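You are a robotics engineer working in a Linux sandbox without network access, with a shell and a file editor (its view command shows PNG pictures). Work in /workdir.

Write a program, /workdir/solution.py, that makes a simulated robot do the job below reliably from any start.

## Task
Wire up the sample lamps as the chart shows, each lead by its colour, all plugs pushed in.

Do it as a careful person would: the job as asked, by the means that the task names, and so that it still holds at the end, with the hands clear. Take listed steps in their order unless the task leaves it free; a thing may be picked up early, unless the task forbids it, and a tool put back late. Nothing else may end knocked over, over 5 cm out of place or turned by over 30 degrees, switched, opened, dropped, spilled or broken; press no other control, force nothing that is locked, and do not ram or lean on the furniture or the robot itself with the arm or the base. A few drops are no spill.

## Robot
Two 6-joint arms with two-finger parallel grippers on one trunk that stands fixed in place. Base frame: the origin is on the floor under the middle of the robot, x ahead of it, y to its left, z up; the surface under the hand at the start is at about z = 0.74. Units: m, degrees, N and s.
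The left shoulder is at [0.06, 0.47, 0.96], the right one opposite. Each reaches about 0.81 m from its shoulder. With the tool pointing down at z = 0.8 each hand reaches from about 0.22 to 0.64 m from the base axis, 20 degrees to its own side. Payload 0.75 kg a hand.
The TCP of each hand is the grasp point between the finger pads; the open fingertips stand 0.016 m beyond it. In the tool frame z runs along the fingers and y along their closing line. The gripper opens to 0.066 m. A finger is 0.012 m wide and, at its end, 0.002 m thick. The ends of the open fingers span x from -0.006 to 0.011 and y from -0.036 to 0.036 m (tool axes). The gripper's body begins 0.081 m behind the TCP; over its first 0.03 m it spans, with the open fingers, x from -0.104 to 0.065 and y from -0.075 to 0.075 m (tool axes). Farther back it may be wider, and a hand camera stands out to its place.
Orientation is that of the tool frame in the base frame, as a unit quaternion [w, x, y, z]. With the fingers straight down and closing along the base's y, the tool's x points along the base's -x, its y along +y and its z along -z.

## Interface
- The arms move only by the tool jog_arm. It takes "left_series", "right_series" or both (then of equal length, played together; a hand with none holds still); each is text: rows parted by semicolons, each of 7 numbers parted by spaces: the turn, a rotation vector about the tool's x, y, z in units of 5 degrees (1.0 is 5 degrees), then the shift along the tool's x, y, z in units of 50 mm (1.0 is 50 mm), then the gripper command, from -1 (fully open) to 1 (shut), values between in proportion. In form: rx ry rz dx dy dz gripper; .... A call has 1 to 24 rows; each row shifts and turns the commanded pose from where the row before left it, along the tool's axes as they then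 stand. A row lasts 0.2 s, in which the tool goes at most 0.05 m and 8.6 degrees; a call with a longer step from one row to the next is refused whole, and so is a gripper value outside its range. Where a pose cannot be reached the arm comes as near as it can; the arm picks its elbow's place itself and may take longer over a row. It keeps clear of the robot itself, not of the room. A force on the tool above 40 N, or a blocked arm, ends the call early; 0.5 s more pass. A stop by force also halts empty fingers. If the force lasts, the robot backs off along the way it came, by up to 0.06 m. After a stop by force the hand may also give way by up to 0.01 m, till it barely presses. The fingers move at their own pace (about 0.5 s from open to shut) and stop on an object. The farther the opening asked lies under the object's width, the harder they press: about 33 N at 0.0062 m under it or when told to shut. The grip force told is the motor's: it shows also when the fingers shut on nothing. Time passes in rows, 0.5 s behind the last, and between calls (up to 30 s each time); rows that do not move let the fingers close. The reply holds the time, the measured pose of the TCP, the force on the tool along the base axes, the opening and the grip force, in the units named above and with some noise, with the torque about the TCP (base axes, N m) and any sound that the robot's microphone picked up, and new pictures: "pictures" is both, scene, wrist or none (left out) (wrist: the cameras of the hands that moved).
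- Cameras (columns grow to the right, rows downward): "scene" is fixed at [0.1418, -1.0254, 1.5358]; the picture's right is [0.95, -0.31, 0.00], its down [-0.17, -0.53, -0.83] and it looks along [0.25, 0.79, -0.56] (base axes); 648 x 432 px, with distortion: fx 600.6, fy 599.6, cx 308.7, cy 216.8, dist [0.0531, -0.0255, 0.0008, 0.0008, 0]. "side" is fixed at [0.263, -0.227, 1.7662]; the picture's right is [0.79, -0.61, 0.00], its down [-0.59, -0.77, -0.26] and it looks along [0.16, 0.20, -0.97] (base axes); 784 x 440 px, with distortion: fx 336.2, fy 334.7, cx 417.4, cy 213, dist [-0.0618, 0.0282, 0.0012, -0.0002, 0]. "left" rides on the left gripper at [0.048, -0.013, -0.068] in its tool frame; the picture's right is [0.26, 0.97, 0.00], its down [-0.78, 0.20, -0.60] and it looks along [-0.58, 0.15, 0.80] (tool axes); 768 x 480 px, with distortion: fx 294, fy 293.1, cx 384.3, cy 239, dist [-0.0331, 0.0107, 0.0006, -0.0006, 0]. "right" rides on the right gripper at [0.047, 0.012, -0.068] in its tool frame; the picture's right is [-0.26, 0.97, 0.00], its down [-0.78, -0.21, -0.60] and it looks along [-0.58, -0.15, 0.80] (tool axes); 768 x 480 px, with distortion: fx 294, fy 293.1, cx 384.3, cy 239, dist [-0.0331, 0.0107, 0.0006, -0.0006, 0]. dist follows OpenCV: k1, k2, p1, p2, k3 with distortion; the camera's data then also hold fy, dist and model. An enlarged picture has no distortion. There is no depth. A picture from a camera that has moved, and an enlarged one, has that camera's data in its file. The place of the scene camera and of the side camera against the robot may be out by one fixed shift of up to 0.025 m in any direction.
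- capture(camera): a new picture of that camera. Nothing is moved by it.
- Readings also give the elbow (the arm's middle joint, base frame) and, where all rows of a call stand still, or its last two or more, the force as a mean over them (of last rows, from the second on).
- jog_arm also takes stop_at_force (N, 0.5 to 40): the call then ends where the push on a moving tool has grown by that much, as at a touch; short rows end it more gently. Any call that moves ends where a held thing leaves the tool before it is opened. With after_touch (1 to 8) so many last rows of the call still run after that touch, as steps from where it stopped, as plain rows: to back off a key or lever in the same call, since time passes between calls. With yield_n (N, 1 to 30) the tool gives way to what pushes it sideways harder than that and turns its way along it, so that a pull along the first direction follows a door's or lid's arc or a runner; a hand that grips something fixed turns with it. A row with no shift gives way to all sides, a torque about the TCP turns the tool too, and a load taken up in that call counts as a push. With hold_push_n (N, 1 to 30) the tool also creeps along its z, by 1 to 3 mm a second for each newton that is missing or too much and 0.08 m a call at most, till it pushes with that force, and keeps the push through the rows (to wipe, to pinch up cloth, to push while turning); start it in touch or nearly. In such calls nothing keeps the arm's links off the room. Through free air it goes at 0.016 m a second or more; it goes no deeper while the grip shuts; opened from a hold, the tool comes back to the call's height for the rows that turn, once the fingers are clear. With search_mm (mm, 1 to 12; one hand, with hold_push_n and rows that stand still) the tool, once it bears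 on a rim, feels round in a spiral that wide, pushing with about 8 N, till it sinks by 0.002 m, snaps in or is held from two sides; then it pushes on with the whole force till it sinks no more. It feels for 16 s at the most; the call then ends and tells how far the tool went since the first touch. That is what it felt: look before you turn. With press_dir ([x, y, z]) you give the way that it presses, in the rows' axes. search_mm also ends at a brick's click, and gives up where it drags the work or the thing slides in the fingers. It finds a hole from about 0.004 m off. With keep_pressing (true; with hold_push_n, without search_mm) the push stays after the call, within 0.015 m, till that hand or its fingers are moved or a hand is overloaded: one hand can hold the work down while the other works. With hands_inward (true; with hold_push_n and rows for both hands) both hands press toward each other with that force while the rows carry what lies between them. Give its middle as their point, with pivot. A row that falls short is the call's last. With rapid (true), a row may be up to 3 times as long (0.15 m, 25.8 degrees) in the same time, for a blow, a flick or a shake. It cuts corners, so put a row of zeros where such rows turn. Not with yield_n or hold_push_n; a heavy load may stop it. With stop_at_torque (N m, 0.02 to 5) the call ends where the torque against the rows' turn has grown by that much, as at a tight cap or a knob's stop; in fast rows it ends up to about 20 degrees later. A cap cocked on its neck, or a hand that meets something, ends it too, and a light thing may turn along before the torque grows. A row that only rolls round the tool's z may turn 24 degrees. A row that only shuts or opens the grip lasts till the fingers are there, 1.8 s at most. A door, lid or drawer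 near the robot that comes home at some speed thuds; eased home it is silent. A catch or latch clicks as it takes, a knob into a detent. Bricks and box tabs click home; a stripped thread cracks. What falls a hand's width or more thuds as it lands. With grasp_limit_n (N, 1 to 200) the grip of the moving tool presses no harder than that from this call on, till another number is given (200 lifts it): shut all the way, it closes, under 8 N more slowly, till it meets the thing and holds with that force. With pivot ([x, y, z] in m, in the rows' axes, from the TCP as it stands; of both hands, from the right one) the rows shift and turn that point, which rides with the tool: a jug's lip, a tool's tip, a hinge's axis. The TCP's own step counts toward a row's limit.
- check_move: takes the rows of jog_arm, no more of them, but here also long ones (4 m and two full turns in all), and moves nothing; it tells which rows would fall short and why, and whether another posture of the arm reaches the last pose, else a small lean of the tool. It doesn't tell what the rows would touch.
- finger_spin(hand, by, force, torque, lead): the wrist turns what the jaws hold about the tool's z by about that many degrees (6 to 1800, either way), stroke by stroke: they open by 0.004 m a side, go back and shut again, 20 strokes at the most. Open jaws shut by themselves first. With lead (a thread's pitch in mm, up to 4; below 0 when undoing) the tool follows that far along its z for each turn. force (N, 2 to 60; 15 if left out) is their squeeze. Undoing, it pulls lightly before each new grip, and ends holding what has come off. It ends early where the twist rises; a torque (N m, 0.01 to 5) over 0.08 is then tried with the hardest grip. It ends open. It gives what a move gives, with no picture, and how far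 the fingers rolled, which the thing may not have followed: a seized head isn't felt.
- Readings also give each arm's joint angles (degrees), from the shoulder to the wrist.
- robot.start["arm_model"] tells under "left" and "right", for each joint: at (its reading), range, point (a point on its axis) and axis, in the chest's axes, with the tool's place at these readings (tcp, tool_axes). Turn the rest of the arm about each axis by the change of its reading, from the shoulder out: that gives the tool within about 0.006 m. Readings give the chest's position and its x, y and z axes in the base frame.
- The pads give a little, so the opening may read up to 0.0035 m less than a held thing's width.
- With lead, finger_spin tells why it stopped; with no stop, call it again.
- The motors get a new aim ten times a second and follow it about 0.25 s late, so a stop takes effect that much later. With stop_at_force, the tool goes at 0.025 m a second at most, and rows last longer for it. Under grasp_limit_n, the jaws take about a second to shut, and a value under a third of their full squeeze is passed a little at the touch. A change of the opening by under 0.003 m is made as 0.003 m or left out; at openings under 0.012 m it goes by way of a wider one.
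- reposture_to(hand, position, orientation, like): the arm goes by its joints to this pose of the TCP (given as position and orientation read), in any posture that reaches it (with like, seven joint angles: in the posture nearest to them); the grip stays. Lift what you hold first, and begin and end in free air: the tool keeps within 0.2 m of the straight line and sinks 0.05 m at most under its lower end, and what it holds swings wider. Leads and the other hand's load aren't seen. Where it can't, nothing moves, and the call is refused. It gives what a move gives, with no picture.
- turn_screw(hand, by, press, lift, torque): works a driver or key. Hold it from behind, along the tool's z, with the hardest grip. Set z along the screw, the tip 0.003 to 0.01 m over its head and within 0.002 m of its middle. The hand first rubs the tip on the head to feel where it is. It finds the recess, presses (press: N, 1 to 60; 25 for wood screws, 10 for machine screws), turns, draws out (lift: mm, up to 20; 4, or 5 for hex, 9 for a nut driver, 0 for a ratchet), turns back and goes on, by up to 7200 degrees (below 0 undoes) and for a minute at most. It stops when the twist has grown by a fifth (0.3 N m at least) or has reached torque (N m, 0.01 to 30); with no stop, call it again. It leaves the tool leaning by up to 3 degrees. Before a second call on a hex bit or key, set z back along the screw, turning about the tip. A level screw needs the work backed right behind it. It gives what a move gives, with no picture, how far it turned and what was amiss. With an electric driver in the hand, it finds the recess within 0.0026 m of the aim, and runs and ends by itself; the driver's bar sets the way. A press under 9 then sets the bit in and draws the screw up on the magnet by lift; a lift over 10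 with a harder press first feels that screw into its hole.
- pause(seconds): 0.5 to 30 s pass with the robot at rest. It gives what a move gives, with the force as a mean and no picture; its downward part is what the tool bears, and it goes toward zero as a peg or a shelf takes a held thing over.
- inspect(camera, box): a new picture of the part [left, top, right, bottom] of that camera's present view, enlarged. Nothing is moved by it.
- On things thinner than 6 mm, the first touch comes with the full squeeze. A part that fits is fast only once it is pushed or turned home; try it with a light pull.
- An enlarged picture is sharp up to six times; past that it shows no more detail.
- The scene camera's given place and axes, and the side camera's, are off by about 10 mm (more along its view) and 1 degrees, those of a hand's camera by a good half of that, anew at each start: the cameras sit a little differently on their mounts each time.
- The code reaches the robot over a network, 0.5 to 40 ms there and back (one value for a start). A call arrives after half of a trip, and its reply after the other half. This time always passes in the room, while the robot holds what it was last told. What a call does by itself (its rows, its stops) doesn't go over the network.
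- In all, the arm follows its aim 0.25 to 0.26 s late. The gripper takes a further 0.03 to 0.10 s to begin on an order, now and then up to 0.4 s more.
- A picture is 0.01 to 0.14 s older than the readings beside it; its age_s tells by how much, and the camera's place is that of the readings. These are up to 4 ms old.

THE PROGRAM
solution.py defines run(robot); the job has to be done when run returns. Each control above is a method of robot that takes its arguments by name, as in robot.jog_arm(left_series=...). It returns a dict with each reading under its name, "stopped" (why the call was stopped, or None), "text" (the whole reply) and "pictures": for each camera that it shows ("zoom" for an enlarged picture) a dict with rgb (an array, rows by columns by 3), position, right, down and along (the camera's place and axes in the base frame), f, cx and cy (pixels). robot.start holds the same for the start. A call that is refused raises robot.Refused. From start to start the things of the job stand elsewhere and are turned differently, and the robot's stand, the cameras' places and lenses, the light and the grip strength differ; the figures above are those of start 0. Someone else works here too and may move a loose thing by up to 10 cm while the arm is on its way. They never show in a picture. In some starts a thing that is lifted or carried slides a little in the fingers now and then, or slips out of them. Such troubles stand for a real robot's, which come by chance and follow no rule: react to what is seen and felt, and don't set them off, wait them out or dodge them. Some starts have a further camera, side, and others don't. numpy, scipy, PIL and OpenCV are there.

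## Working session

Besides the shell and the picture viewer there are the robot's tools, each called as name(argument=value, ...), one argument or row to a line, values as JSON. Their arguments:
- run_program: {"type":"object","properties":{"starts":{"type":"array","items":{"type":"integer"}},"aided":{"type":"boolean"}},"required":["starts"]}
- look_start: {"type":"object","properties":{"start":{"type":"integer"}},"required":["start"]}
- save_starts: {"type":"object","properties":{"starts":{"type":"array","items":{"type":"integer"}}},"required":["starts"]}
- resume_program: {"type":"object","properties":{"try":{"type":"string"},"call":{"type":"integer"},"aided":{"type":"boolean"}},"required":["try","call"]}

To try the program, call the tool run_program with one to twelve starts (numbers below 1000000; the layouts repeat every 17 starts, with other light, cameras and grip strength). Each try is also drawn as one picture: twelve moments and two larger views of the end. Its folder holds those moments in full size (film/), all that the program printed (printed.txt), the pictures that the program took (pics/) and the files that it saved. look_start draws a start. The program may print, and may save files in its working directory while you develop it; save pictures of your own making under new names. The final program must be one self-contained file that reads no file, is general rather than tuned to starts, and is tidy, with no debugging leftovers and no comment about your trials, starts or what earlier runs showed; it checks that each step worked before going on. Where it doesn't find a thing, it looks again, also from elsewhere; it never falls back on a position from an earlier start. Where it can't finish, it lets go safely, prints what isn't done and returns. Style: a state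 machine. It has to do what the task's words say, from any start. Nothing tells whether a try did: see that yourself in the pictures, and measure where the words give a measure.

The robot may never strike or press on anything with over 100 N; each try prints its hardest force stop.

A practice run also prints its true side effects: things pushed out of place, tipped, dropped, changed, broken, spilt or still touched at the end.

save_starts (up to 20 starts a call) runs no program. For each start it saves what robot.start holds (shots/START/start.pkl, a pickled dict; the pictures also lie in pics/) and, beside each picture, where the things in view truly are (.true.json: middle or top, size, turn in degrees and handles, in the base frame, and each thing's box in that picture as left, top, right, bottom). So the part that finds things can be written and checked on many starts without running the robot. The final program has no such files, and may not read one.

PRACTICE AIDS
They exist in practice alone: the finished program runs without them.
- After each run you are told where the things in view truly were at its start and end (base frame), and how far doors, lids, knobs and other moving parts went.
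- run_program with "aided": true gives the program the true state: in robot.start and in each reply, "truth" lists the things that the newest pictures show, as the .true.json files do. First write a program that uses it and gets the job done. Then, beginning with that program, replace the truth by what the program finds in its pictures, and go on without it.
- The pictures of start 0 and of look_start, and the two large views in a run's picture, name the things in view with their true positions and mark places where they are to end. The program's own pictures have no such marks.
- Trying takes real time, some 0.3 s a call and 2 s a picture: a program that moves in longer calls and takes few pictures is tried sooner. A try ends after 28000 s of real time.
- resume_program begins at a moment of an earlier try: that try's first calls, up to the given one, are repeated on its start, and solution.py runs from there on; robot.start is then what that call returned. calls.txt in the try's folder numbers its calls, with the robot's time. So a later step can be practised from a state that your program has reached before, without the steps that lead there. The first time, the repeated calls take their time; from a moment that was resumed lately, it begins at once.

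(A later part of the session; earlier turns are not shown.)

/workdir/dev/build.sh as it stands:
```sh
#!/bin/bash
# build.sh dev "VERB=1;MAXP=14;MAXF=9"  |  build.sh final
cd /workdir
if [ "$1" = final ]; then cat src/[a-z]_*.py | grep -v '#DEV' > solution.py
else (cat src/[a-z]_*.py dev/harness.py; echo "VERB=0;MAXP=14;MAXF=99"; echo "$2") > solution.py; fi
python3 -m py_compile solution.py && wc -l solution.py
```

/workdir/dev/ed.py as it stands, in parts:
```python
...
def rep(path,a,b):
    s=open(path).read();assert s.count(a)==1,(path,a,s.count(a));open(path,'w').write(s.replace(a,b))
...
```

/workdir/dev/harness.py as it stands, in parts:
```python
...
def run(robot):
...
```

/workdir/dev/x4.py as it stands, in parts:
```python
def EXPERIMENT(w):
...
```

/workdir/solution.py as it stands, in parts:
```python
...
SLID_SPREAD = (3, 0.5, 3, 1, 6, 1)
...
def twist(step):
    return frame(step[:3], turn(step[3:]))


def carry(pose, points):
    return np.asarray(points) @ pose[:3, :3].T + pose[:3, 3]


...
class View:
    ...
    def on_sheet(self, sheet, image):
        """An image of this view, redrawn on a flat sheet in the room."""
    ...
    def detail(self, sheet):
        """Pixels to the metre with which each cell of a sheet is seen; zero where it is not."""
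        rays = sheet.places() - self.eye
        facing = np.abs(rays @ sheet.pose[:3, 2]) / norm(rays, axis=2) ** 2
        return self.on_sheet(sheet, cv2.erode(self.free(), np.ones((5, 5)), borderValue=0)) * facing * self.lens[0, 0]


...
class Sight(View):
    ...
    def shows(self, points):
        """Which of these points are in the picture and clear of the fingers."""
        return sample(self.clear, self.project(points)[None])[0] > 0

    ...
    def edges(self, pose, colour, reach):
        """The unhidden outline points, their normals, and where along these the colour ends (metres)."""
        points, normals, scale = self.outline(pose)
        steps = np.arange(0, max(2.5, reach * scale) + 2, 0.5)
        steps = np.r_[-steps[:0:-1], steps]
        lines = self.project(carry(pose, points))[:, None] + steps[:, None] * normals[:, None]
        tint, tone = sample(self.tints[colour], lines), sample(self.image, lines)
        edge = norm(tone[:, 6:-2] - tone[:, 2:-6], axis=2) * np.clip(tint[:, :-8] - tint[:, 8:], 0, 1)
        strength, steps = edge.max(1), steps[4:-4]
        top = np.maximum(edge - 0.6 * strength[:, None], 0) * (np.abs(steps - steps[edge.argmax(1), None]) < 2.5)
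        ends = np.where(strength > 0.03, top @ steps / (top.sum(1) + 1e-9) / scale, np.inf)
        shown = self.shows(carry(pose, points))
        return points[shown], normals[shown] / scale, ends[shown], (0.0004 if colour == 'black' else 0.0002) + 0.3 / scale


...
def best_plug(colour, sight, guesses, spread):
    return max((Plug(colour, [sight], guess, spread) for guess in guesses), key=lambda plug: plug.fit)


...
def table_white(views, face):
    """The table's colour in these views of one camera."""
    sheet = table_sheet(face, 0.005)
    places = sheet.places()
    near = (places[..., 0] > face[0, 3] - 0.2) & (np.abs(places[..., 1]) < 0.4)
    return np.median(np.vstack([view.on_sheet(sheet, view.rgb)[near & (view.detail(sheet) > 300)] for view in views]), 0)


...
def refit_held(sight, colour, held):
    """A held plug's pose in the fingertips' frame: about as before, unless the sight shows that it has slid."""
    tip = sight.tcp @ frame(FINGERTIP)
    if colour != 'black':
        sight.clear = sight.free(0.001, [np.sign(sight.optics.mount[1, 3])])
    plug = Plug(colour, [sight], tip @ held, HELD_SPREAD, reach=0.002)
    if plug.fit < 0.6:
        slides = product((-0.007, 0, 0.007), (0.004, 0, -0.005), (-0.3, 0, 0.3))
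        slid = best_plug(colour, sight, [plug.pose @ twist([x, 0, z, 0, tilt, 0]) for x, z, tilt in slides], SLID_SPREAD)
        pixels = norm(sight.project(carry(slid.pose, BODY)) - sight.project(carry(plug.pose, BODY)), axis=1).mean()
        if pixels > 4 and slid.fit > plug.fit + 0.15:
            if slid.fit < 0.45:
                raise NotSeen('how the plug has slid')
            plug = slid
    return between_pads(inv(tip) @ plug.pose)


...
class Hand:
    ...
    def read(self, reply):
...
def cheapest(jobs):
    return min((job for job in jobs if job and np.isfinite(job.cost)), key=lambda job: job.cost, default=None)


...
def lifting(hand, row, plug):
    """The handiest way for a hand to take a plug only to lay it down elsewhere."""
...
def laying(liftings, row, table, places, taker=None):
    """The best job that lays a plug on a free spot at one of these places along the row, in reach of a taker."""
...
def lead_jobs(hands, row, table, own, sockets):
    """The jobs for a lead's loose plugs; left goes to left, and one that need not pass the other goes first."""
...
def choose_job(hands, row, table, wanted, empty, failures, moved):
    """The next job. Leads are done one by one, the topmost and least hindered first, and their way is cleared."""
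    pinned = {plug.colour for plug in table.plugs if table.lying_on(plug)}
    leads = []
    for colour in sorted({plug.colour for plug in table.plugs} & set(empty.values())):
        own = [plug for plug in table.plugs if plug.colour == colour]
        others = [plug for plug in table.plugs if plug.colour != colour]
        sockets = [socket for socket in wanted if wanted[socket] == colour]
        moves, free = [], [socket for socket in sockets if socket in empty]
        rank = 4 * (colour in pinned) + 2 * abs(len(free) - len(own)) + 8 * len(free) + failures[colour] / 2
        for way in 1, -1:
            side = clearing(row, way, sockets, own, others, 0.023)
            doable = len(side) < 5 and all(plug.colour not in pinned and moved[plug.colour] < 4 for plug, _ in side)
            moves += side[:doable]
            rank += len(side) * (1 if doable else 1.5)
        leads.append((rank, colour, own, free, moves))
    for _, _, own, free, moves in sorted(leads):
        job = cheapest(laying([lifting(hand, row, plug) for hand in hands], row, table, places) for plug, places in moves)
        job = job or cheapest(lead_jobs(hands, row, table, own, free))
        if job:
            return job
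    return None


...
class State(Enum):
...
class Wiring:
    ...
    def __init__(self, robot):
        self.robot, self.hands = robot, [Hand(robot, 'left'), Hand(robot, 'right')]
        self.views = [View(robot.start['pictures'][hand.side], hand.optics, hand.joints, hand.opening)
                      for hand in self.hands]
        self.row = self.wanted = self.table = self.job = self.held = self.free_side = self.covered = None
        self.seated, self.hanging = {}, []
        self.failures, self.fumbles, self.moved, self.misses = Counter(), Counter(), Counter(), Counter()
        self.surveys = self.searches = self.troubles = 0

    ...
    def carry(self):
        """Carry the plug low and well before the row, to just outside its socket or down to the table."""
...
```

```bash
cd /workdir; cat dev/ed.py; cat dev/harness.py | head -80; grep -n "DEV" src/i_states.py; grep -n "def run" -A12 src/i_states.py
```

```text
def sub(path,a,b,new):
    s=open(path).read();i=s.index(a);j=s.index(b,i) if b else len(s)
    open(path,'w').write(s[:i]+new+s[j:])
def rep(path,a,b):
    s=open(path).read();assert s.count(a)==1,(path,a,s.count(a));open(path,'w').write(s.replace(a,b))
A,C,D,E,F,G,H,I=['/workdir/src/'+n+'.py' for n in 'a_base c_calib d_row e_chart f_plug g_hand h_plan i_states'.split()]

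# ---- development harness ----
import pickle as _pickle, time as _time
np.set_printoptions(precision=1, suppress=True, linewidth=200)
DEFAULTS={};NOTES=[];DBG={};LINES=[]
def say(*a,level=1):
    t=f'[{len(REC.log)-1}] '+' '.join(str(x) for x in a);LINES.append(t)
    if level<=VERB: print(t)
class _Rec:
    def __init__(s,robot):
        s._r=robot;s.start=robot.start;s.Refused=robot.Refused;s.log=[('start',{},s._slim(robot.start))]
    def _slim(s,r):
        r=dict(r);P={}
        for k,p in (r.get('pictures') or {}).items():
            p=dict(p);p['png']=cv2.imencode('.jpg',p.pop('rgb'),[cv2.IMWRITE_JPEG_QUALITY,97,cv2.IMWRITE_JPEG_SAMPLING_FACTOR,cv2.IMWRITE_JPEG_SAMPLING_FACTOR_444])[1];P[k]=p
        r['pictures']=P;return r
    def __getattr__(s,n):
        f=getattr(s._r,n)
        def g(**kw):
            r=f(**kw);s.log.append((n,kw,s._slim(r)));return r
        return g
import io as _io
SNAPS={};RESUME=None;EXPERIMENT=None
class _P(_pickle.Pickler):
    def persistent_id(s,o):
        if o is REC: return 'robot'
        if isinstance(o,View) or (isinstance(o,np.ndarray) and o.size>100000): return 'view'
        if isinstance(o,type) and o.__name__ in globals() and o is globals()[o.__name__] and o.__module__==__name__: return 'class '+o.__name__
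class _U(_pickle.Unpickler):
    def persistent_load(s,i): return REC if i=='robot' else None if i=='view' else globals()[i.split()[1]]
def snapshot(w,state):
    b=_io.BytesIO();_P(b).dump((w.__dict__,state.name));SNAPS.setdefault(len(REC.log)-1,b.getvalue())
_run=run
def run(robot):
    global REC
    REC=_Rec(robot);t=_time.process_time()
    try:
        if RESUME:
            d='/workdir/runs/'+RESUME[0];log,notes=_pickle.load(open(d+'/log.pkl','rb'))
            REC.log=[log[0]]+[(n,{},{**r,'pictures':{}}) for n,kw,r in log[1:RESUME[1]+1]];NOTES.extend(n for n in notes if n[0]=='cal')
            fields,state=_U(_io.BytesIO(_pickle.load(open(d+'/snaps.pkl','rb'))[RESUME[1]])).load()
            w=Wiring.__new__(Wiring);w.__dict__.update(DEFAULTS,**fields)
            EXPERIMENT(w) if EXPERIMENT else w.run(State[state])
        else: _run(REC)
    finally:
        _pickle.dump(SNAPS,open('snaps.pkl','wb'))
        _pickle.dump((REC.log,NOTES),open('log.pkl','wb'));open('lines.txt','w').write('\n'.join(LINES)+'\n')
        print('calls',len(REC.log),'time',REC.log[-1][2].get('time_s'),'cpu',round(_time.process_time()-t))
57:            snapshot(self,state) #DEV
61:                import sys;trouble=sys.exc_info()[1] #DEV
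62:                if isinstance(trouble,(ValueError,IndexError,cv2.error)): import traceback;say('BUG',traceback.format_exc()[-600:],level=0) #DEV
63:                say('TROUBLE',state.name,repr(trouble)[:150]) #DEV
112:        NOTES.append(('cal',[a.errors for a in arms],self.row.face,self.row.places,self.wanted,[h.white for h in self.hands])) #DEV
117:        if len(self.seated)>=MAXP or sum(self.failures.values())>MAXF: return State.FINISH #DEV
131:        say('MISSING',missing) #DEV
139:        j=self.job;say(f'look {len(self.table.plugs)}/{len(self.empty)}',*([j.hand.side,j.plug.colour,j.plug.place*1000,round(j.plug.yaw),'->',j.socket,j.target[:2,3]*1000,round(j.cost,1)] if j else []),level=1+(j is not None and j.socket is not None));say('  leads',*[f'{c}{r:g}/{m}{p}' for c,r,m,p in DBG['leads']],level=2) #DEV
153:            say('  hover',round(moved*1000,1),plug.place*1000,np.degrees([np.arcsin(plug.pose[2,0]),np.arctan2(plug.pose[2,1],plug.pose[2,2])]),round(plug.fit,2),level=2) #DEV
155:                say('REPLAN') #DEV
173:        if hindrance or self.covered: say('HINDERED',plug.colour,hindrance,np.int32(np.r_[clutter,cover,left,right]*100)) #DEV
194:        gap=pose_gap(goal,hand.pose)[:3]*1000 #DEV
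201:        say('  grip',hand.opening,gap,DBG['clutter'],level=2) #DEV
206:            say('PINCH',hand.opening) #DEV
263:        self.dev('enter') #DEV
266:    def dev(self,tag): #DEV
267:        h=self.job.hand;gap=inv(self.job.target)@h.pose@self.held;say('  push',tag,'LEF'[DBG.get('free',2)],gap[:3,3]*1000,np.degrees(turn_vector(gap[:3,:3])),h.force,DBG.get('pred'),h.snapped,level=2) #DEV
274:            self.dev(force) #DEV
280:        if not hand.snapped: say('NO SNAP',self.job.socket,force,round(self.still_out()*1000,1)) #DEV
291:        say('  withdrawn',round(self.still_out()*1000,1),level=2) #DEV
347:        info=[] #DEV
355:            info.append(f"{(inv(home)@DBG['plug'].pose)[0,3]*1000:.1f}/{DBG['plug'].fit:.1f}") #DEV
356:        say('inspect',*info,level=1+(not self.empty)) #DEV
53:    def run(self, state=State.SURVEY):
54-        steps = 0
55-        while state is not State.FINISH and steps < 600 and self.troubles < 50:
56-            steps += 1
57-            snapshot(self,state) #DEV
58-            try:
59-                state = getattr(self, state.name.lower())()
60-            except (Stopped, NotSeen, ValueError, IndexError, cv2.error, self.robot.Refused):
61-                import sys;trouble=sys.exc_info()[1] #DEV
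62-                if isinstance(trouble,(ValueError,IndexError,cv2.error)): import traceback;say('BUG',traceback.format_exc()[-600:],level=0) #DEV
63-                say('TROUBLE',state.name,repr(trouble)[:150]) #DEV
64-                state = self.after_trouble(state)
65-        self.finish()
--
375:def run(robot):
376-    Wiring(robot).run()
```

```bash
cd /workdir; cp -r src dev/src_043; python3 - <<'E'
exec(open('dev/ed.py').read())
rep(F,"""        shown = self.shows(carry(pose, points))
        return points[shown], normals[shown] / scale, ends[shown], (0.0004 if colour == 'black' else 0.0002) + 0.3 / scale
""","""        shown, noise = self.shows(carry(pose, points)), (0.0004 if colour == 'black' else 0.0002) + 0.3 / scale
        return points[shown], normals[shown] / scale, ends[shown], noise
""")
rep(F,"""    return np.median(np.vstack([view.on_sheet(sheet, view.rgb)[near & (view.detail(sheet) > 300)] for view in views]), 0)
""","""    pixels = [view.on_sheet(sheet, view.rgb)[near & (view.detail(sheet) > 300)] for view in views]
    return np.median(np.vstack(pixels), 0)
""")
rep(F,"""        slid = best_plug(colour, sight, [plug.pose @ twist([x, 0, z, 0, tilt, 0]) for x, z, tilt in slides], SLID_SPREAD)
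""","""        guesses = [plug.pose @ twist([x, 0, z, 0, tilt, 0]) for x, z, tilt in slides]
        slid = best_plug(colour, sight, guesses, SLID_SPREAD)
""")
rep(H,"""        job = cheapest(laying([lifting(hand, row, plug) for hand in hands], row, table, places) for plug, places in moves)
        job = job or cheapest(lead_jobs(hands, row, table, own, free))
""","""        layings = [laying([lifting(hand, row, plug) for hand in hands], row, table, places) for plug, places in moves]
        job = cheapest(layings) or cheapest(lead_jobs(hands, row, table, own, free))
""")
rep(I,"""    def run(self, state=State.SURVEY):
        steps = 0
""","""    def run(self):
        state, steps = State.SURVEY, 0
        state=getattr(self,'first',state) #DEV
""")
rep(I,"""        self.seated, self.hanging = {}, []
        self.failures, self.fumbles, self.moved, self.misses = Counter(), Counter(), Counter(), Counter()
""","""        self.seated = {}  # socket: pose of the plug that is home in it
        self.hanging = []  # plugs that stick only part way in a socket
        self.failures = Counter()  # colour: jobs that went wrong
        self.fumbles = Counter()  # colour: grips in a row that did not hold
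        self.moved = Counter()  # colour: plugs laid or pushed aside
        self.misses = Counter()  # socket: pushes that did not end in a snap
""")
rep('dev/harness.py',"EXPERIMENT(w) if EXPERIMENT else w.run(State[state])","w.first=State[state];EXPERIMENT(w) if EXPERIMENT else w.run()")
E
bash dev/build.sh final; awk 'length>120{print FILENAME": "FNR": "length}' solution.py; python3 -m pyflakes solution.py 2>&1 | head; grep -n "DBG\|NOTES\|say(" solution.py; cp solution.py dev/final_044.py
```

```text
1494 solution.py
python3.13: No module named pyflakes
```

run_program(
  starts=[240,241,242,243,244,245,246,247,248,249,250,251],
)

```text
start 240: the program ran to its end; ended at 810 s after 421 calls; force stops 0; side effects: none; picture: runs/044_start240/film.png
truly, at the start (base frame, m): red lead middle [0.317, 0.015, 0.744]; red plug middle [0.427, 0.029, 0.747], turned -94.0 degrees; red plug middle [0.419, -0.023, 0.747], turned -101.0 degrees; orange lead middle [0.36, 0.271, 0.742]; orange plug middle [0.47, 0.276, 0.747], turned -101.0 degrees; orange plug middle [0.46, 0.225, 0.747], turned -101.0 degrees; blue lead middle [0.325, -0.146, 0.742]; blue plug middle [0.434, -0.176, 0.747], turned -116.0 degrees; blue plug middle [0.403, -0.218, 0.747], turned -116.0 degrees; green lead middle [0.318, -0.296, 0.742]; green plug middle [0.423, -0.263, 0.747], turned -86.0 degrees; green plug middle [0.426, -0.315, 0.747], turned -86.0 degrees; yellow lead middle [0.353, -0.372, 0.742]; yellow plug middle [0.463, -0.382, 0.747], turned -109.0 degrees; yellow plug middle [0.446, -0.431, 0.747], turned -109.0 degrees; purple lead middle [0.325, -0.099, 0.744]
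truly, at the end (base frame, m): red lead middle [0.397, 0.035, 0.754]; red plug middle [0.496, 0.12, 0.77], turned -90.0 degrees; red plug middle [0.495, -0.052, 0.769], turned -90.0 degrees; orange lead middle [0.39, 0.187, 0.752]; orange plug middle [0.495, 0.225, 0.769], turned -90.0 degrees; orange plug middle [0.495, 0.16, 0.769], turned -90.0 degrees; blue lead middle [0.394, -0.241, 0.753]; blue plug middle [0.495, -0.172, 0.77], turned -90.0 degrees; blue plug middle [0.495, -0.314, 0.769], turned -90.0 degrees; green lead middle [0.39, -0.387, 0.754]; green plug middle [0.496, -0.354, 0.77], turned -90.0 degrees; green plug middle [0.496, -0.419, 0.77], turned -90.0 degrees; yellow lead middle [0.392, -0.189, 0.755]; yellow plug middle [0.496, -0.132, 0.77], turned -90.0 degrees; yellow plug middle [0.495, -0.244, 0.771], turned -90.0 degrees; purple lead middle [0.391, -0.037, 0.753]
All leads are plugged in as the chart shows.

start 241: the program ran to its end; ended at 893 s after 452 calls; force stops 0; side effects: none; picture: runs/044_start241/film.png
truly, at the start (base frame, m): red lead middle [0.327, 0.071, 0.742]; red plug middle [0.437, 0.079, 0.747], turned -100.0 degrees; red plug middle [0.428, 0.027, 0.747], turned -100.0 degrees; orange lead middle [0.34, 0.234, 0.742]; orange plug middle [0.438, 0.288, 0.747], turned -74.0 degrees; orange plug middle [0.447, 0.239, 0.747], turned -77.0 degrees; blue lead middle [0.324, -0.147, 0.742]; blue plug middle [0.434, -0.141, 0.747], turned -101.0 degrees; blue plug middle [0.424, -0.192, 0.747], turned -101.0 degrees; green lead middle [0.302, -0.218, 0.742]; green plug middle [0.41, -0.236, 0.747], turned -113.0 degrees; green plug middle [0.39, -0.284, 0.747], turned -113.0 degrees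; yellow lead middle [0.345, -0.368, 0.742]; yellow plug middle [0.453, -0.347, 0.747], turned -93.0 degrees; yellow plug middle [0.451, -0.399, 0.747], turned -93.0 degrees; purple lead middle [0.293, -0.078, 0.742]
truly, at the end (base frame, m): red lead middle [0.397, 0.085, 0.753]; red plug middle [0.495, 0.17, 0.769], turned -90.0 degrees; red plug middle [0.495, -0.002, 0.769], turned -91.0 degrees; orange lead middle [0.39, 0.248, 0.752]; orange plug middle [0.495, 0.275, 0.769], turned -90.0 degrees; orange plug middle [0.496, 0.21, 0.769], turned -90.0 degrees; blue lead middle [0.394, -0.191, 0.754]; blue plug middle [0.496, -0.122, 0.77], turned -90.0 degrees; blue plug middle [0.496, -0.264, 0.77], turned -90.0 degrees; green lead middle [0.39, -0.337, 0.755]; green plug middle [0.496, -0.304, 0.77], turned -90.0 degrees; green plug middle [0.496, -0.369, 0.77], turned -90.0 degrees; yellow lead middle [0.391, -0.139, 0.755]; yellow plug middle [0.495, -0.082, 0.769], turned -90.0 degrees; yellow plug middle [0.495, -0.194, 0.771], turned -90.0 degrees; purple lead middle [0.391, 0.013, 0.754]
All leads are plugged in as the chart shows.

start 242: the program ran to its end; ended at 945 s after 474 calls; force stops 0; side effects: none; picture: runs/044_start242/film.png
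truly, at the start (base frame, m): red lead middle [0.262, 0.077, 0.744]; red plug middle [0.355, 0.115, 0.747], turned -90.0 degrees; red plug middle [0.377, 0.072, 0.747], turned -80.0 degrees; orange lead middle [0.276, 0.327, 0.742]; orange plug middle [0.385, 0.344, 0.747], turned -95.0 degrees; orange plug middle [0.38, 0.292, 0.747], turned -95.0 degrees; blue lead middle [0.325, -0.141, 0.743]; blue plug middle [0.42, -0.088, 0.747], turned -74.0 degrees; blue plug middle [0.436, -0.136, 0.747], turned -78.0 degrees; green lead middle [0.272, -0.223, 0.744]; green plug middle [0.38, -0.203, 0.747], turned -91.0 degrees; green plug middle [0.377, -0.253, 0.748], turned -95.0 degrees; yellow lead middle [0.322, -0.281, 0.742]; yellow plug middle [0.431, -0.296, 0.747], turned -112.0 degrees; yellow plug middle [0.412, -0.344, 0.747], turned -112.0 degrees; purple lead middle [0.346, 0.022, 0.742]
truly, at the end (base frame, m): red lead middle [0.406, 0.162, 0.761]; red plug middle [0.496, 0.22, 0.77], turned -91.0 degrees; red plug middle [0.495, 0.048, 0.769], turned -90.0 degrees; orange lead middle [0.39, 0.296, 0.752]; orange plug middle [0.496, 0.325, 0.769], turned -90.0 degrees; orange plug middle [0.495, 0.26, 0.769], turned -90.0 degrees; blue lead middle [0.394, -0.142, 0.754]; blue plug middle [0.495, -0.072, 0.769], turned -90.0 degrees; blue plug middle [0.496, -0.214, 0.77], turned -90.0 degrees; green lead middle [0.39, -0.286, 0.754]; green plug middle [0.495, -0.254, 0.769], turned -90.0 degrees; green plug middle [0.496, -0.319, 0.77], turned -90.0 degrees; yellow lead middle [0.392, -0.088, 0.755]; yellow plug middle [0.496, -0.032, 0.769], turned -90.0 degrees; yellow plug middle [0.496, -0.144, 0.77], turned -90.0 degrees; purple lead middle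 [0.391, 0.063, 0.753]
All leads are plugged in as the chart shows.

start 243: the program ran to its end; ended at 950 s after 486 calls; force stops 0; side effects: none; picture: runs/044_start243/film.png
truly, at the start (base frame, m): red lead middle [0.305, 0.077, 0.742]; red plug middle [0.393, 0.143, 0.747], turned -67.0 degrees; red plug middle [0.414, 0.095, 0.747], turned -67.0 degrees; orange lead middle [0.282, 0.379, 0.742]; orange plug middle [0.387, 0.349, 0.747], turned -119.0 degrees; orange plug middle [0.362, 0.304, 0.747], turned -119.0 degrees; blue lead middle [0.31, -0.129, 0.742]; blue plug middle [0.409, -0.08, 0.747], turned -78.0 degrees; blue plug middle [0.42, -0.131, 0.747], turned -78.0 degrees; green lead middle [0.298, -0.224, 0.742]; green plug middle [0.403, -0.189, 0.747], turned -85.0 degrees; green plug middle [0.407, -0.241, 0.747], turned -85.0 degrees; yellow lead middle [0.289, -0.299, 0.742]; yellow plug middle [0.399, -0.302, 0.747], turned -105.0 degrees; yellow plug middle [0.385, -0.352, 0.747], turned -105.0 degrees; purple lead middle [0.337, -0.038, 0.742]
truly, at the end (base frame, m): red lead middle [0.397, 0.133, 0.753]; red plug middle [0.495, 0.22, 0.769], turned -90.0 degrees; red plug middle [0.495, 0.048, 0.769], turned -91.0 degrees; orange lead middle [0.39, 0.288, 0.755]; orange plug middle [0.496, 0.325, 0.769], turned -90.0 degrees; orange plug middle [0.496, 0.26, 0.77], turned -90.0 degrees; blue lead middle [0.394, -0.142, 0.754]; blue plug middle [0.496, -0.072, 0.77], turned -90.0 degrees; blue plug middle [0.496, -0.214, 0.77], turned -90.0 degrees; green lead middle [0.39, -0.286, 0.755]; green plug middle [0.496, -0.254, 0.77], turned -90.0 degrees; green plug middle [0.496, -0.319, 0.77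], turned -90.0 degrees; yellow lead middle [0.391, -0.089, 0.755]; yellow plug middle [0.495, -0.032, 0.769], turned -90.0 degrees; yellow plug middle [0.495, -0.144, 0.771], turned -90.0 degrees; purple lead middle [0.391, 0.065, 0.754]
All leads are plugged in as the chart shows.

start 244: the program ran to its end; ended at 940 s after 477 calls; force stops 0; side effects: none; picture: runs/044_start244/film.png
truly, at the start (base frame, m): red lead middle [0.333, 0.064, 0.742]; red plug middle [0.425, 0.125, 0.747], turned -70.0 degrees; red plug middle [0.442, 0.076, 0.747], turned -70.0 degrees; orange lead middle [0.311, 0.394, 0.742]; orange plug middle [0.416, 0.359, 0.747], turned -122.0 degrees; orange plug middle [0.388, 0.315, 0.747], turned -122.0 degrees; blue lead middle [0.257, -0.038, 0.742]; blue plug middle [0.363, -0.009, 0.747], turned -89.0 degrees; blue plug middle [0.364, -0.061, 0.747], turned -89.0 degrees; green lead middle [0.346, -0.163, 0.742]; green plug middle [0.456, -0.167, 0.747], turned -106.0 degrees; green plug middle [0.443, -0.217, 0.747], turned -106.0 degrees; yellow lead middle [0.306, -0.334, 0.742]; yellow plug middle [0.406, -0.289, 0.747], turned -80.0 degrees; yellow plug middle [0.416, -0.34, 0.747], turned -80.0 degrees; purple lead middle [0.35, -0.105, 0.75]
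truly, at the end (base frame, m): red lead middle [0.397, 0.135, 0.754]; red plug middle [0.495, 0.22, 0.769], turned -90.0 degrees; red plug middle [0.495, 0.048, 0.769], turned -90.0 degrees; orange lead middle [0.39, 0.287, 0.753]; orange plug middle [0.496, 0.325, 0.769], turned -90.0 degrees; orange plug middle [0.495, 0.26, 0.769], turned -90.0 degrees; blue lead middle [0.394, -0.143, 0.754]; blue plug middle [0.495, -0.072, 0.769], turned -90.0 degrees; blue plug middle [0.496, -0.214, 0.77], turned -90.0 degrees; green lead middle [0.39, -0.287, 0.754]; green plug middle [0.495, -0.254, 0.769], turned -90.0 degrees; green plug middle [0.496, -0.319, 0.77], turned -90.0 degrees; yellow lead middle [0.392, -0.088, 0.754]; yellow plug middle [0.495, -0.032, 0.769], turned -90.0 degrees; yellow plug middle [0.496, -0.144, 0.77], turned -90.0 degrees; purple lead middle [0.393, 0.067, 0.76]
All leads are plugged in as the chart shows.

start 245: the program ran to its end; ended at 877 s after 448 calls; force stops 0; side effects: none; picture: runs/044_start245/film.png
truly, at the start (base frame, m): red lead middle [0.312, 0.104, 0.742]; red plug middle [0.415, 0.067, 0.747], turned -123.0 degrees; red plug middle [0.387, 0.023, 0.747], turned -123.0 degrees; orange lead middle [0.322, 0.278, 0.742]; orange plug middle [0.425, 0.317, 0.747], turned -83.0 degrees; orange plug middle [0.431, 0.265, 0.747], turned -83.0 degrees; blue lead middle [0.313, -0.099, 0.742]; blue plug middle [0.413, -0.145, 0.747], turned -129.0 degrees; blue plug middle [0.38, -0.185, 0.747], turned -129.0 degrees; green lead middle [0.35, -0.237, 0.742]; green plug middle [0.46, -0.236, 0.747], turned -103.0 degrees; green plug middle [0.449, -0.286, 0.747], turned -103.0 degrees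; yellow lead middle [0.285, -0.384, 0.742]; yellow plug middle [0.391, -0.355, 0.747], turned -88.0 degrees; yellow plug middle [0.393, -0.407, 0.747], turned -88.0 degrees; purple lead middle [0.354, 0.015, 0.743]
truly, at the end (base frame, m): red lead middle [0.397, 0.085, 0.753]; red plug middle [0.496, 0.17, 0.77], turned -90.0 degrees; red plug middle [0.495, -0.002, 0.769], turned -91.0 degrees; orange lead middle [0.39, 0.241, 0.752]; orange plug middle [0.495, 0.275, 0.769], turned -90.0 degrees; orange plug middle [0.495, 0.21, 0.769], turned -90.0 degrees; blue lead middle [0.394, -0.192, 0.754]; blue plug middle [0.496, -0.122, 0.77], turned -90.0 degrees; blue plug middle [0.496, -0.264, 0.77], turned -90.0 degrees; green lead middle [0.39, -0.334, 0.754]; green plug middle [0.496, -0.304, 0.77], turned -90.0 degrees; green plug middle [0.495, -0.369, 0.769], turned -91.0 degrees; yellow lead middle [0.392, -0.139, 0.755]; yellow plug middle [0.496, -0.082, 0.77], turned -90.0 degrees; yellow plug middle [0.495, -0.194, 0.771], turned -90.0 degrees; purple lead middle [0.392, 0.004, 0.754]
All leads are plugged in as the chart shows.

start 246: the program ran to its end; ended at 897 s after 454 calls; force stops 0; side effects: none; picture: runs/044_start246/film.png
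truly, at the start (base frame, m): red lead middle [0.295, 0.13, 0.742]; red plug middle [0.405, 0.123, 0.747], turned -107.0 degrees; red plug middle [0.39, 0.073, 0.747], turned -107.0 degrees; orange lead middle [0.259, 0.272, 0.742]; orange plug middle [0.343, 0.343, 0.747], turned -64.0 degrees; orange plug middle [0.366, 0.296, 0.747], turned -64.0 degrees; blue lead middle [0.277, -0.129, 0.742]; blue plug middle [0.373, -0.075, 0.747], turned -75.0 degrees; blue plug middle [0.387, -0.125, 0.747], turned -75.0 degrees; green lead middle [0.348, -0.099, 0.75]; green plug middle [0.451, -0.078, 0.747], turned -90.0 degrees; green plug middle [0.451, -0.13, 0.747], turned -90.0 degrees; yellow lead middle [0.254, -0.251, 0.742]; yellow plug middle [0.359, -0.284, 0.747], turned -121.0 degrees; yellow plug middle [0.332, -0.328, 0.747], turned -121.0 degrees; purple lead middle [0.283, -0.006, 0.742]
truly, at the end (base frame, m): red lead middle [0.397, 0.135, 0.753]; red plug middle [0.495, 0.22, 0.769], turned -89.0 degrees; red plug middle [0.495, 0.048, 0.769], turned -91.0 degrees; orange lead middle [0.39, 0.289, 0.754]; orange plug middle [0.496, 0.325, 0.769], turned -90.0 degrees; orange plug middle [0.495, 0.26, 0.769], turned -90.0 degrees; blue lead middle [0.394, -0.141, 0.754]; blue plug middle [0.495, -0.072, 0.769], turned -90.0 degrees; blue plug middle [0.496, -0.214, 0.77], turned -90.0 degrees; green lead middle [0.393, -0.278, 0.76]; green plug middle [0.496, -0.254, 0.77], turned -90.0 degrees; green plug middle [0.496, -0.319, 0.77], turned -90.0 degrees; yellow lead middle [0.391, -0.09, 0.756]; yellow plug middle [0.496, -0.032, 0.77], turned -90.0 degrees; yellow plug middle [0.495, -0.144, 0.771], turned -89.0 degrees; purple lead middle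 [0.391, 0.062, 0.754]
All leads are plugged in as the chart shows.

start 247: the program ran to its end; ended at 921 s after 466 calls; force stops 0; side effects: none; picture: runs/044_start247/film.png
truly, at the start (base frame, m): red lead middle [0.281, 0.108, 0.742]; red plug middle [0.377, 0.164, 0.747], turned -74.0 degrees; red plug middle [0.391, 0.114, 0.747], turned -74.0 degrees; orange lead middle [0.301, 0.385, 0.742]; orange plug middle [0.409, 0.408, 0.747], turned -92.0 degrees; orange plug middle [0.407, 0.356, 0.747], turned -92.0 degrees; blue lead middle [0.329, -0.037, 0.745]; blue plug middle [0.44, -0.032, 0.747], turned -100.0 degrees; blue plug middle [0.427, -0.082, 0.747], turned -103.0 degrees; green lead middle [0.356, -0.236, 0.742]; green plug middle [0.426, -0.15, 0.747], turned -54.0 degrees; green plug middle [0.458, -0.192, 0.747], turned -53.0 degrees; yellow lead middle [0.317, -0.249, 0.745]; yellow plug middle [0.429, -0.259, 0.748], turned -107.0 degrees; yellow plug middle [0.41, -0.3, 0.747], turned -104.0 degrees; purple lead middle [0.316, -0.001, 0.742]
truly, at the end (base frame, m): red lead middle [0.397, 0.183, 0.754]; red plug middle [0.495, 0.27, 0.769], turned -89.0 degrees; red plug middle [0.495, 0.098, 0.769], turned -91.0 degrees; orange lead middle [0.39, 0.337, 0.754]; orange plug middle [0.496, 0.375, 0.769], turned -90.0 degrees; orange plug middle [0.495, 0.31, 0.769], turned -90.0 degrees; blue lead middle [0.394, -0.087, 0.754]; blue plug middle [0.496, -0.022, 0.77], turned -89.0 degrees; blue plug middle [0.496, -0.164, 0.77], turned -90.0 degrees; green lead middle [0.39, -0.242, 0.754]; green plug middle [0.496, -0.204, 0.77], turned -90.0 degrees; green plug middle [0.495, -0.269, 0.769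], turned -90.0 degrees; yellow lead middle [0.396, -0.056, 0.757]; yellow plug middle [0.495, 0.018, 0.77], turned -89.0 degrees; yellow plug middle [0.496, -0.094, 0.77], turned -90.0 degrees; purple lead middle [0.391, 0.111, 0.754]
All leads are plugged in as the chart shows.

start 248: the program ran to its end; ended at 888 s after 466 calls; force stops 0; side effects: none; picture: runs/044_start248/film.png
truly, at the start (base frame, m): red lead middle [0.286, 0.168, 0.743]; red plug middle [0.397, 0.175, 0.747], turned -100.0 degrees; red plug middle [0.386, 0.124, 0.747], turned -96.0 degrees; orange lead middle [0.329, 0.401, 0.742]; orange plug middle [0.435, 0.372, 0.747], turned -119.0 degrees; orange plug middle [0.41, 0.326, 0.747], turned -119.0 degrees; blue lead middle [0.318, -0.1, 0.742]; blue plug middle [0.405, -0.034, 0.747], turned -67.0 degrees; blue plug middle [0.426, -0.081, 0.747], turned -67.0 degrees; green lead middle [0.263, -0.167, 0.744]; green plug middle [0.369, -0.145, 0.747], turned -87.0 degrees; green plug middle [0.371, -0.177, 0.747], turned -84.0 degrees; yellow lead middle [0.322, -0.252, 0.742]; yellow plug middle [0.432, -0.248, 0.747], turned -101.0 degrees; yellow plug middle [0.422, -0.299, 0.747], turned -101.0 degrees; purple lead middle [0.366, 0.092, 0.743]
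truly, at the end (base frame, m): red lead middle [0.397, 0.176, 0.755]; red plug middle [0.496, 0.27, 0.77], turned -90.0 degrees; red plug middle [0.495, 0.098, 0.769], turned -90.0 degrees; orange lead middle [0.39, 0.349, 0.753]; orange plug middle [0.495, 0.375, 0.769], turned -90.0 degrees; orange plug middle [0.495, 0.31, 0.769], turned -90.0 degrees; blue lead middle [0.394, -0.093, 0.753]; blue plug middle [0.495, -0.022, 0.769], turned -90.0 degrees; blue plug middle [0.496, -0.164, 0.77], turned -90.0 degrees; green lead middle [0.39, -0.235, 0.753]; green plug middle [0.495, -0.204, 0.769], turned -90.0 degrees; green plug middle [0.495, -0.269, 0.769], turned -91.0 degrees; yellow lead middle [0.392, -0.039, 0.754]; yellow plug middle [0.495, 0.018, 0.769], turned -90.0 degrees; yellow plug middle [0.496, -0.094, 0.77], turned -90.0 degrees; purple lead middle [0.408, 0.103, 0.76]
All leads are plugged in as the chart shows.

start 249: the program ran to its end; ended at 833 s after 417 calls; force stops 0; side effects: none; picture: runs/044_start249/film.png
truly, at the start (base frame, m): red lead middle [0.345, 0.097, 0.742]; red plug middle [0.452, 0.124, 0.747], turned -90.0 degrees; red plug middle [0.452, 0.072, 0.747], turned -90.0 degrees; orange lead middle [0.259, 0.254, 0.745]; orange plug middle [0.332, 0.338, 0.747], turned -55.0 degrees; orange plug middle [0.359, 0.294, 0.747], turned -57.0 degrees; blue lead middle [0.296, -0.14, 0.743]; blue plug middle [0.385, -0.074, 0.747], turned -65.0 degrees; blue plug middle [0.404, -0.121, 0.747], turned -68.0 degrees; green lead middle [0.293, -0.177, 0.744]; green plug middle [0.401, -0.188, 0.747], turned -108.0 degrees; green plug middle [0.389, -0.231, 0.747], turned -111.0 degrees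; yellow lead middle [0.359, -0.369, 0.742]; yellow plug middle [0.464, -0.339, 0.747], turned -88.0 degrees; yellow plug middle [0.466, -0.391, 0.747], turned -88.0 degrees; purple lead middle [0.299, 0.017, 0.742]
truly, at the end (base frame, m): red lead middle [0.397, 0.135, 0.753]; red plug middle [0.496, 0.22, 0.77], turned -89.0 degrees; red plug middle [0.495, 0.048, 0.769], turned -91.0 degrees; orange lead middle [0.391, 0.291, 0.753]; orange plug middle [0.496, 0.325, 0.77], turned -90.0 degrees; orange plug middle [0.496, 0.26, 0.769], turned -90.0 degrees; blue lead middle [0.394, -0.14, 0.754]; blue plug middle [0.496, -0.072, 0.77], turned -90.0 degrees; blue plug middle [0.495, -0.214, 0.769], turned -90.0 degrees; green lead middle [0.39, -0.284, 0.754]; green plug middle [0.496, -0.254, 0.77], turned -90.0 degrees; green plug middle [0.495, -0.319, 0.769], turned -90.0 degrees; yellow lead middle [0.392, -0.089, 0.754]; yellow plug middle [0.495, -0.032, 0.769], turned -89.0 degrees; yellow plug middle [0.496, -0.144, 0.77], turned -90.0 degrees; purple lead middle [0.391, 0.062, 0.753]
All leads are plugged in as the chart shows.

start 250: the program ran to its end; ended at 339 s after 134 calls; force stops 0; side effects: none; picture: runs/044_start250/film.png
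truly, at the start (base frame, m): red lead middle [0.273, 0.115, 0.742]; red plug middle [0.37, 0.168, 0.747], turned -75.0 degrees; red plug middle [0.384, 0.117, 0.747], turned -75.0 degrees; orange lead middle [0.309, 0.401, 0.742]; orange plug middle [0.419, 0.407, 0.747], turned -100.0 degrees; orange plug middle [0.409, 0.356, 0.747], turned -100.0 degrees; blue lead middle [0.303, -0.014, 0.742]; blue plug middle [0.411, -0.035, 0.747], turned -115.0 degrees; blue plug middle [0.389, -0.082, 0.747], turned -115.0 degrees; green lead middle [0.276, -0.193, 0.742]; green plug middle [0.371, -0.137, 0.747], turned -73.0 degrees; green plug middle [0.386, -0.187, 0.747], turned -73.0 degrees; yellow lead middle [0.315, -0.356, 0.742]; yellow plug middle [0.393, -0.279, 0.747], turned -59.0 degrees; yellow plug middle [0.42, -0.323, 0.747], turned -59.0 degrees; purple lead middle [0.363, 0.07, 0.742]
truly, at the end (base frame, m): red lead middle [0.273, 0.115, 0.742]; red plug middle [0.37, 0.168, 0.747], turned -75.0 degrees; red plug middle [0.384, 0.117, 0.747], turned -75.0 degrees; orange lead middle [0.309, 0.401, 0.742]; orange plug middle [0.419, 0.407, 0.747], turned -100.0 degrees; orange plug middle [0.409, 0.356, 0.747], turned -100.0 degrees; blue lead middle [0.303, -0.014, 0.742]; blue plug middle [0.411, -0.035, 0.747], turned -115.0 degrees; blue plug middle [0.389, -0.082, 0.747], turned -115.0 degrees; green lead middle [0.276, -0.193, 0.742]; green plug middle [0.371, -0.137, 0.747], turned -73.0 degrees; green plug middle [0.386, -0.187, 0.747], turned -73.0 degrees; yellow lead middle [0.315, -0.356, 0.742]; yellow plug middle [0.393, -0.279, 0.747], turned -59.0 degrees; yellow plug middle [0.42, -0.323, 0.747], turned -59.0 degrees; purple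 lead middle [0.363, 0.07, 0.742]
Not done: the sockets or the chart could not be made out.

start 251: the program ran to its end; ended at 1064 s after 526 calls; force stops 0; side effects: none; picture: runs/044_start251/film.png
truly, at the start (base frame, m): red lead middle [0.404, -0.05, 0.743]; red plug middle [0.483, 0.028, 0.747], turned -58.0 degrees; red plug middle [0.507, -0.016, 0.747], turned -62.0 degrees; orange lead middle [0.361, 0.23, 0.742]; orange plug middle [0.457, 0.284, 0.747], turned -74.0 degrees; orange plug middle [0.471, 0.234, 0.747], turned -74.0 degrees; blue lead middle [0.374, -0.221, 0.742]; blue plug middle [0.476, -0.179, 0.747], turned -82.0 degrees; blue plug middle [0.482, -0.231, 0.747], turned -81.0 degrees; green lead middle [0.301, -0.266, 0.744]; green plug middle [0.407, -0.301, 0.747], turned -118.0 degrees; green plug middle [0.391, -0.315, 0.747], turned -105.0 degrees; yellow lead middle [0.308, -0.354, 0.742]; yellow plug middle [0.41, -0.395, 0.747], turned -126.0 degrees; yellow plug middle [0.379, -0.438, 0.747], turned -126.0 degrees; purple lead middle [0.36, -0.137, 0.742]
truly, at the end (base frame, m): red lead middle [0.448, 0.031, 0.765]; red plug middle [0.545, -0.051, 0.769], turned 92.0 degrees; red plug middle [0.545, 0.12, 0.769], turned -169.0 degrees; orange lead middle [0.44, 0.187, 0.754]; orange plug middle [0.545, 0.225, 0.769], turned -90.0 degrees; orange plug middle [0.545, 0.16, 0.769], turned -90.0 degrees; blue lead middle [0.444, -0.241, 0.754]; blue plug middle [0.546, -0.172, 0.77], turned -90.0 degrees; blue plug middle [0.546, -0.314, 0.77], turned -90.0 degrees; green lead middle [0.44, -0.386, 0.754]; green plug middle [0.545, -0.354, 0.769], turned -90.0 degrees; green plug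 middle [0.546, -0.419, 0.77], turned -90.0 degrees; yellow lead middle [0.441, -0.189, 0.754]; yellow plug middle [0.545, -0.132, 0.769], turned -90.0 degrees; yellow plug middle [0.546, -0.244, 0.77], turned -90.0 degrees; purple lead middle [0.442, -0.036, 0.753]
All leads are plugged in as the chart shows.
```

View /workdir/runs/044_start250/film.png

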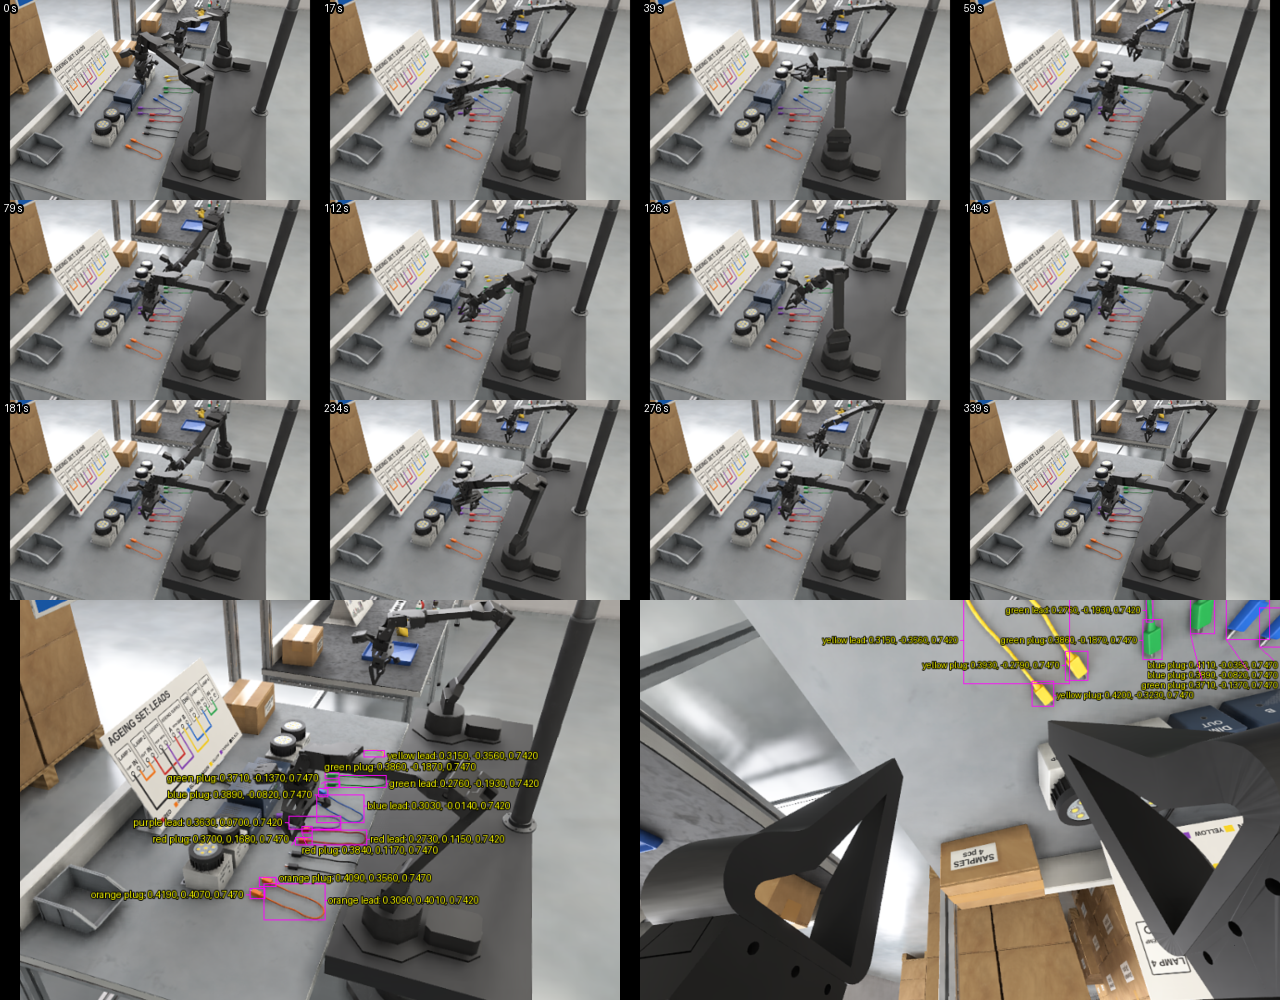

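```bash
cd /workdir; ls runs/044_start250 runs/044_start250/pics | head -90; ls dev; bash dev/build.sh dev "VERB=2;MAXP=0;MAXF=20"
```

```text
runs/044_start250:
calls.txt
film
film.png
pics
printed.txt
solution.py

runs/044_start250/pics:
000_left.json
000_left.png
000_right.json
000_right.png
000_scene.json
000_scene.png
000_side.json
000_side.png
005_left.json
005_left.png
007_left.json
007_left.png
010_left.json
010_left.png
013_left.json
013_left.png
016_left.json
016_left.png
018_left.json
018_left.png
021_left.json
021_left.png
023_left.json
023_left.png
026_left.json
026_left.png
028_left.json
028_left.png
032_right.json
032_right.png
035_right.json
035_right.png
038_right.json
038_right.png
040_right.json
040_right.png
043_right.json
043_right.png
046_right.json
046_right.png
048_right.json
048_right.png
051_right.json
051_right.png
053_right.json
053_right.png
056_right.json
056_right.png
062_left.json
062_left.png
065_left.json
065_left.png
067_left.json
067_left.png
070_left.json
070_left.png
073_left.json
073_left.png
075_left.json
075_left.png
078_left.json
078_left.png
080_left.json
080_left.png
083_left.json
083_left.png
085_left.json
085_left.png
089_right.json
089_right.png
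091_right.json
091_right.png
094_right.json
094_right.png
096_right.json
096_right.png
099_right.json
099_right.png
101_right.json
101_right.png
103_right.json
arm1.py
ba.py
base.py
build.sh
chk.py
e1.py
e2.py
e3.py
e4.py
e5.py
e6.py
e7.py
e8.py
e9.py
ed.py
exp.sh
final_044.py
fing.py
fit.py
geo.py
geo2.py
harness.py
kin.py
lib.py
ln.sh
mont.py
pushes.py
q1.py
q10.py
q2.py
q3.py
q4.py
q5.py
q6.py
q7.py
q8.py
q9.py
r1.py
r2.py
r3.py
r4.py
r5.py
r6.py
r7.py
r8.py
r9.py
s1.py
show.py
snap.py
src_019
src_031
src_036
src_043
sum.sh
t1.py
t2.py
t3.py
top.py
vis1.py
x0.py
x1.py
x2.py
x3.py
x4.py
x5.py
y1.py
y10.py
y11.py
y12.py
y13.py
y14.py
y15.py
y16.py
y17.py
y18.py
y19.py
y2.py
y20.py
y3.py
y4.py
y5.py
y6.py
y7.py
y8.py
y9.py
z1.py
z2.py
z3.py
z4.py
z5.py
z6.py
z7.py
z8.py
1587 solution.py
```

run_program(
  starts=[250],
)

```text
start 250: the program ran to its end; ended at 332 s after 134 calls; force stops 0; side effects: none; picture: runs/045_start250/film.png
truly, at the start (base frame, m): red lead middle [0.273, 0.115, 0.742]; red plug middle [0.37, 0.168, 0.747], turned -75.0 degrees; red plug middle [0.384, 0.117, 0.747], turned -75.0 degrees; orange lead middle [0.309, 0.401, 0.742]; orange plug middle [0.419, 0.407, 0.747], turned -100.0 degrees; orange plug middle [0.409, 0.356, 0.747], turned -100.0 degrees; blue lead middle [0.303, -0.014, 0.742]; blue plug middle [0.411, -0.035, 0.747], turned -115.0 degrees; blue plug middle [0.389, -0.082, 0.747], turned -115.0 degrees; green lead middle [0.276, -0.193, 0.742]; green plug middle [0.371, -0.137, 0.747], turned -73.0 degrees; green plug middle [0.386, -0.187, 0.747], turned -73.0 degrees; yellow lead middle [0.315, -0.356, 0.742]; yellow plug middle [0.393, -0.279, 0.747], turned -59.0 degrees;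 yellow plug middle [0.42, -0.323, 0.747], turned -59.0 degrees; purple lead middle [0.363, 0.07, 0.742]
truly, at the end (base frame, m): red lead middle [0.273, 0.115, 0.742]; red plug middle [0.37, 0.168, 0.747], turned -75.0 degrees; red plug middle [0.384, 0.117, 0.747], turned -75.0 degrees; orange lead middle [0.309, 0.401, 0.742]; orange plug middle [0.419, 0.407, 0.747], turned -100.0 degrees; orange plug middle [0.409, 0.356, 0.747], turned -100.0 degrees; blue lead middle [0.303, -0.014, 0.742]; blue plug middle [0.411, -0.035, 0.747], turned -115.0 degrees; blue plug middle [0.389, -0.082, 0.747], turned -115.0 degrees; green lead middle [0.276, -0.193, 0.742]; green plug middle [0.371, -0.137, 0.747], turned -73.0 degrees; green plug middle [0.386, -0.187, 0.747], turned -73.0 degrees; yellow lead middle [0.315, -0.356, 0.742]; yellow plug middle [0.393, -0.279, 0.747], turned -59.0 degrees; yellow plug middle [0.42, -0.323, 0.747], turned -59.0 degrees; purple lead middle [0.363, 0.07, 0.742]
[44] TROUBLE SURVEY NotSeen('as many terminals on the chart as sockets')
[88] TROUBLE SURVEY NotSeen('as many terminals on the chart as sockets')
[132] TROUBLE SURVEY NotSeen('as many terminals on the chart as sockets')
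Not done: the sockets or the chart could not be made out.
calls 135 time 332.4 cpu 93
```

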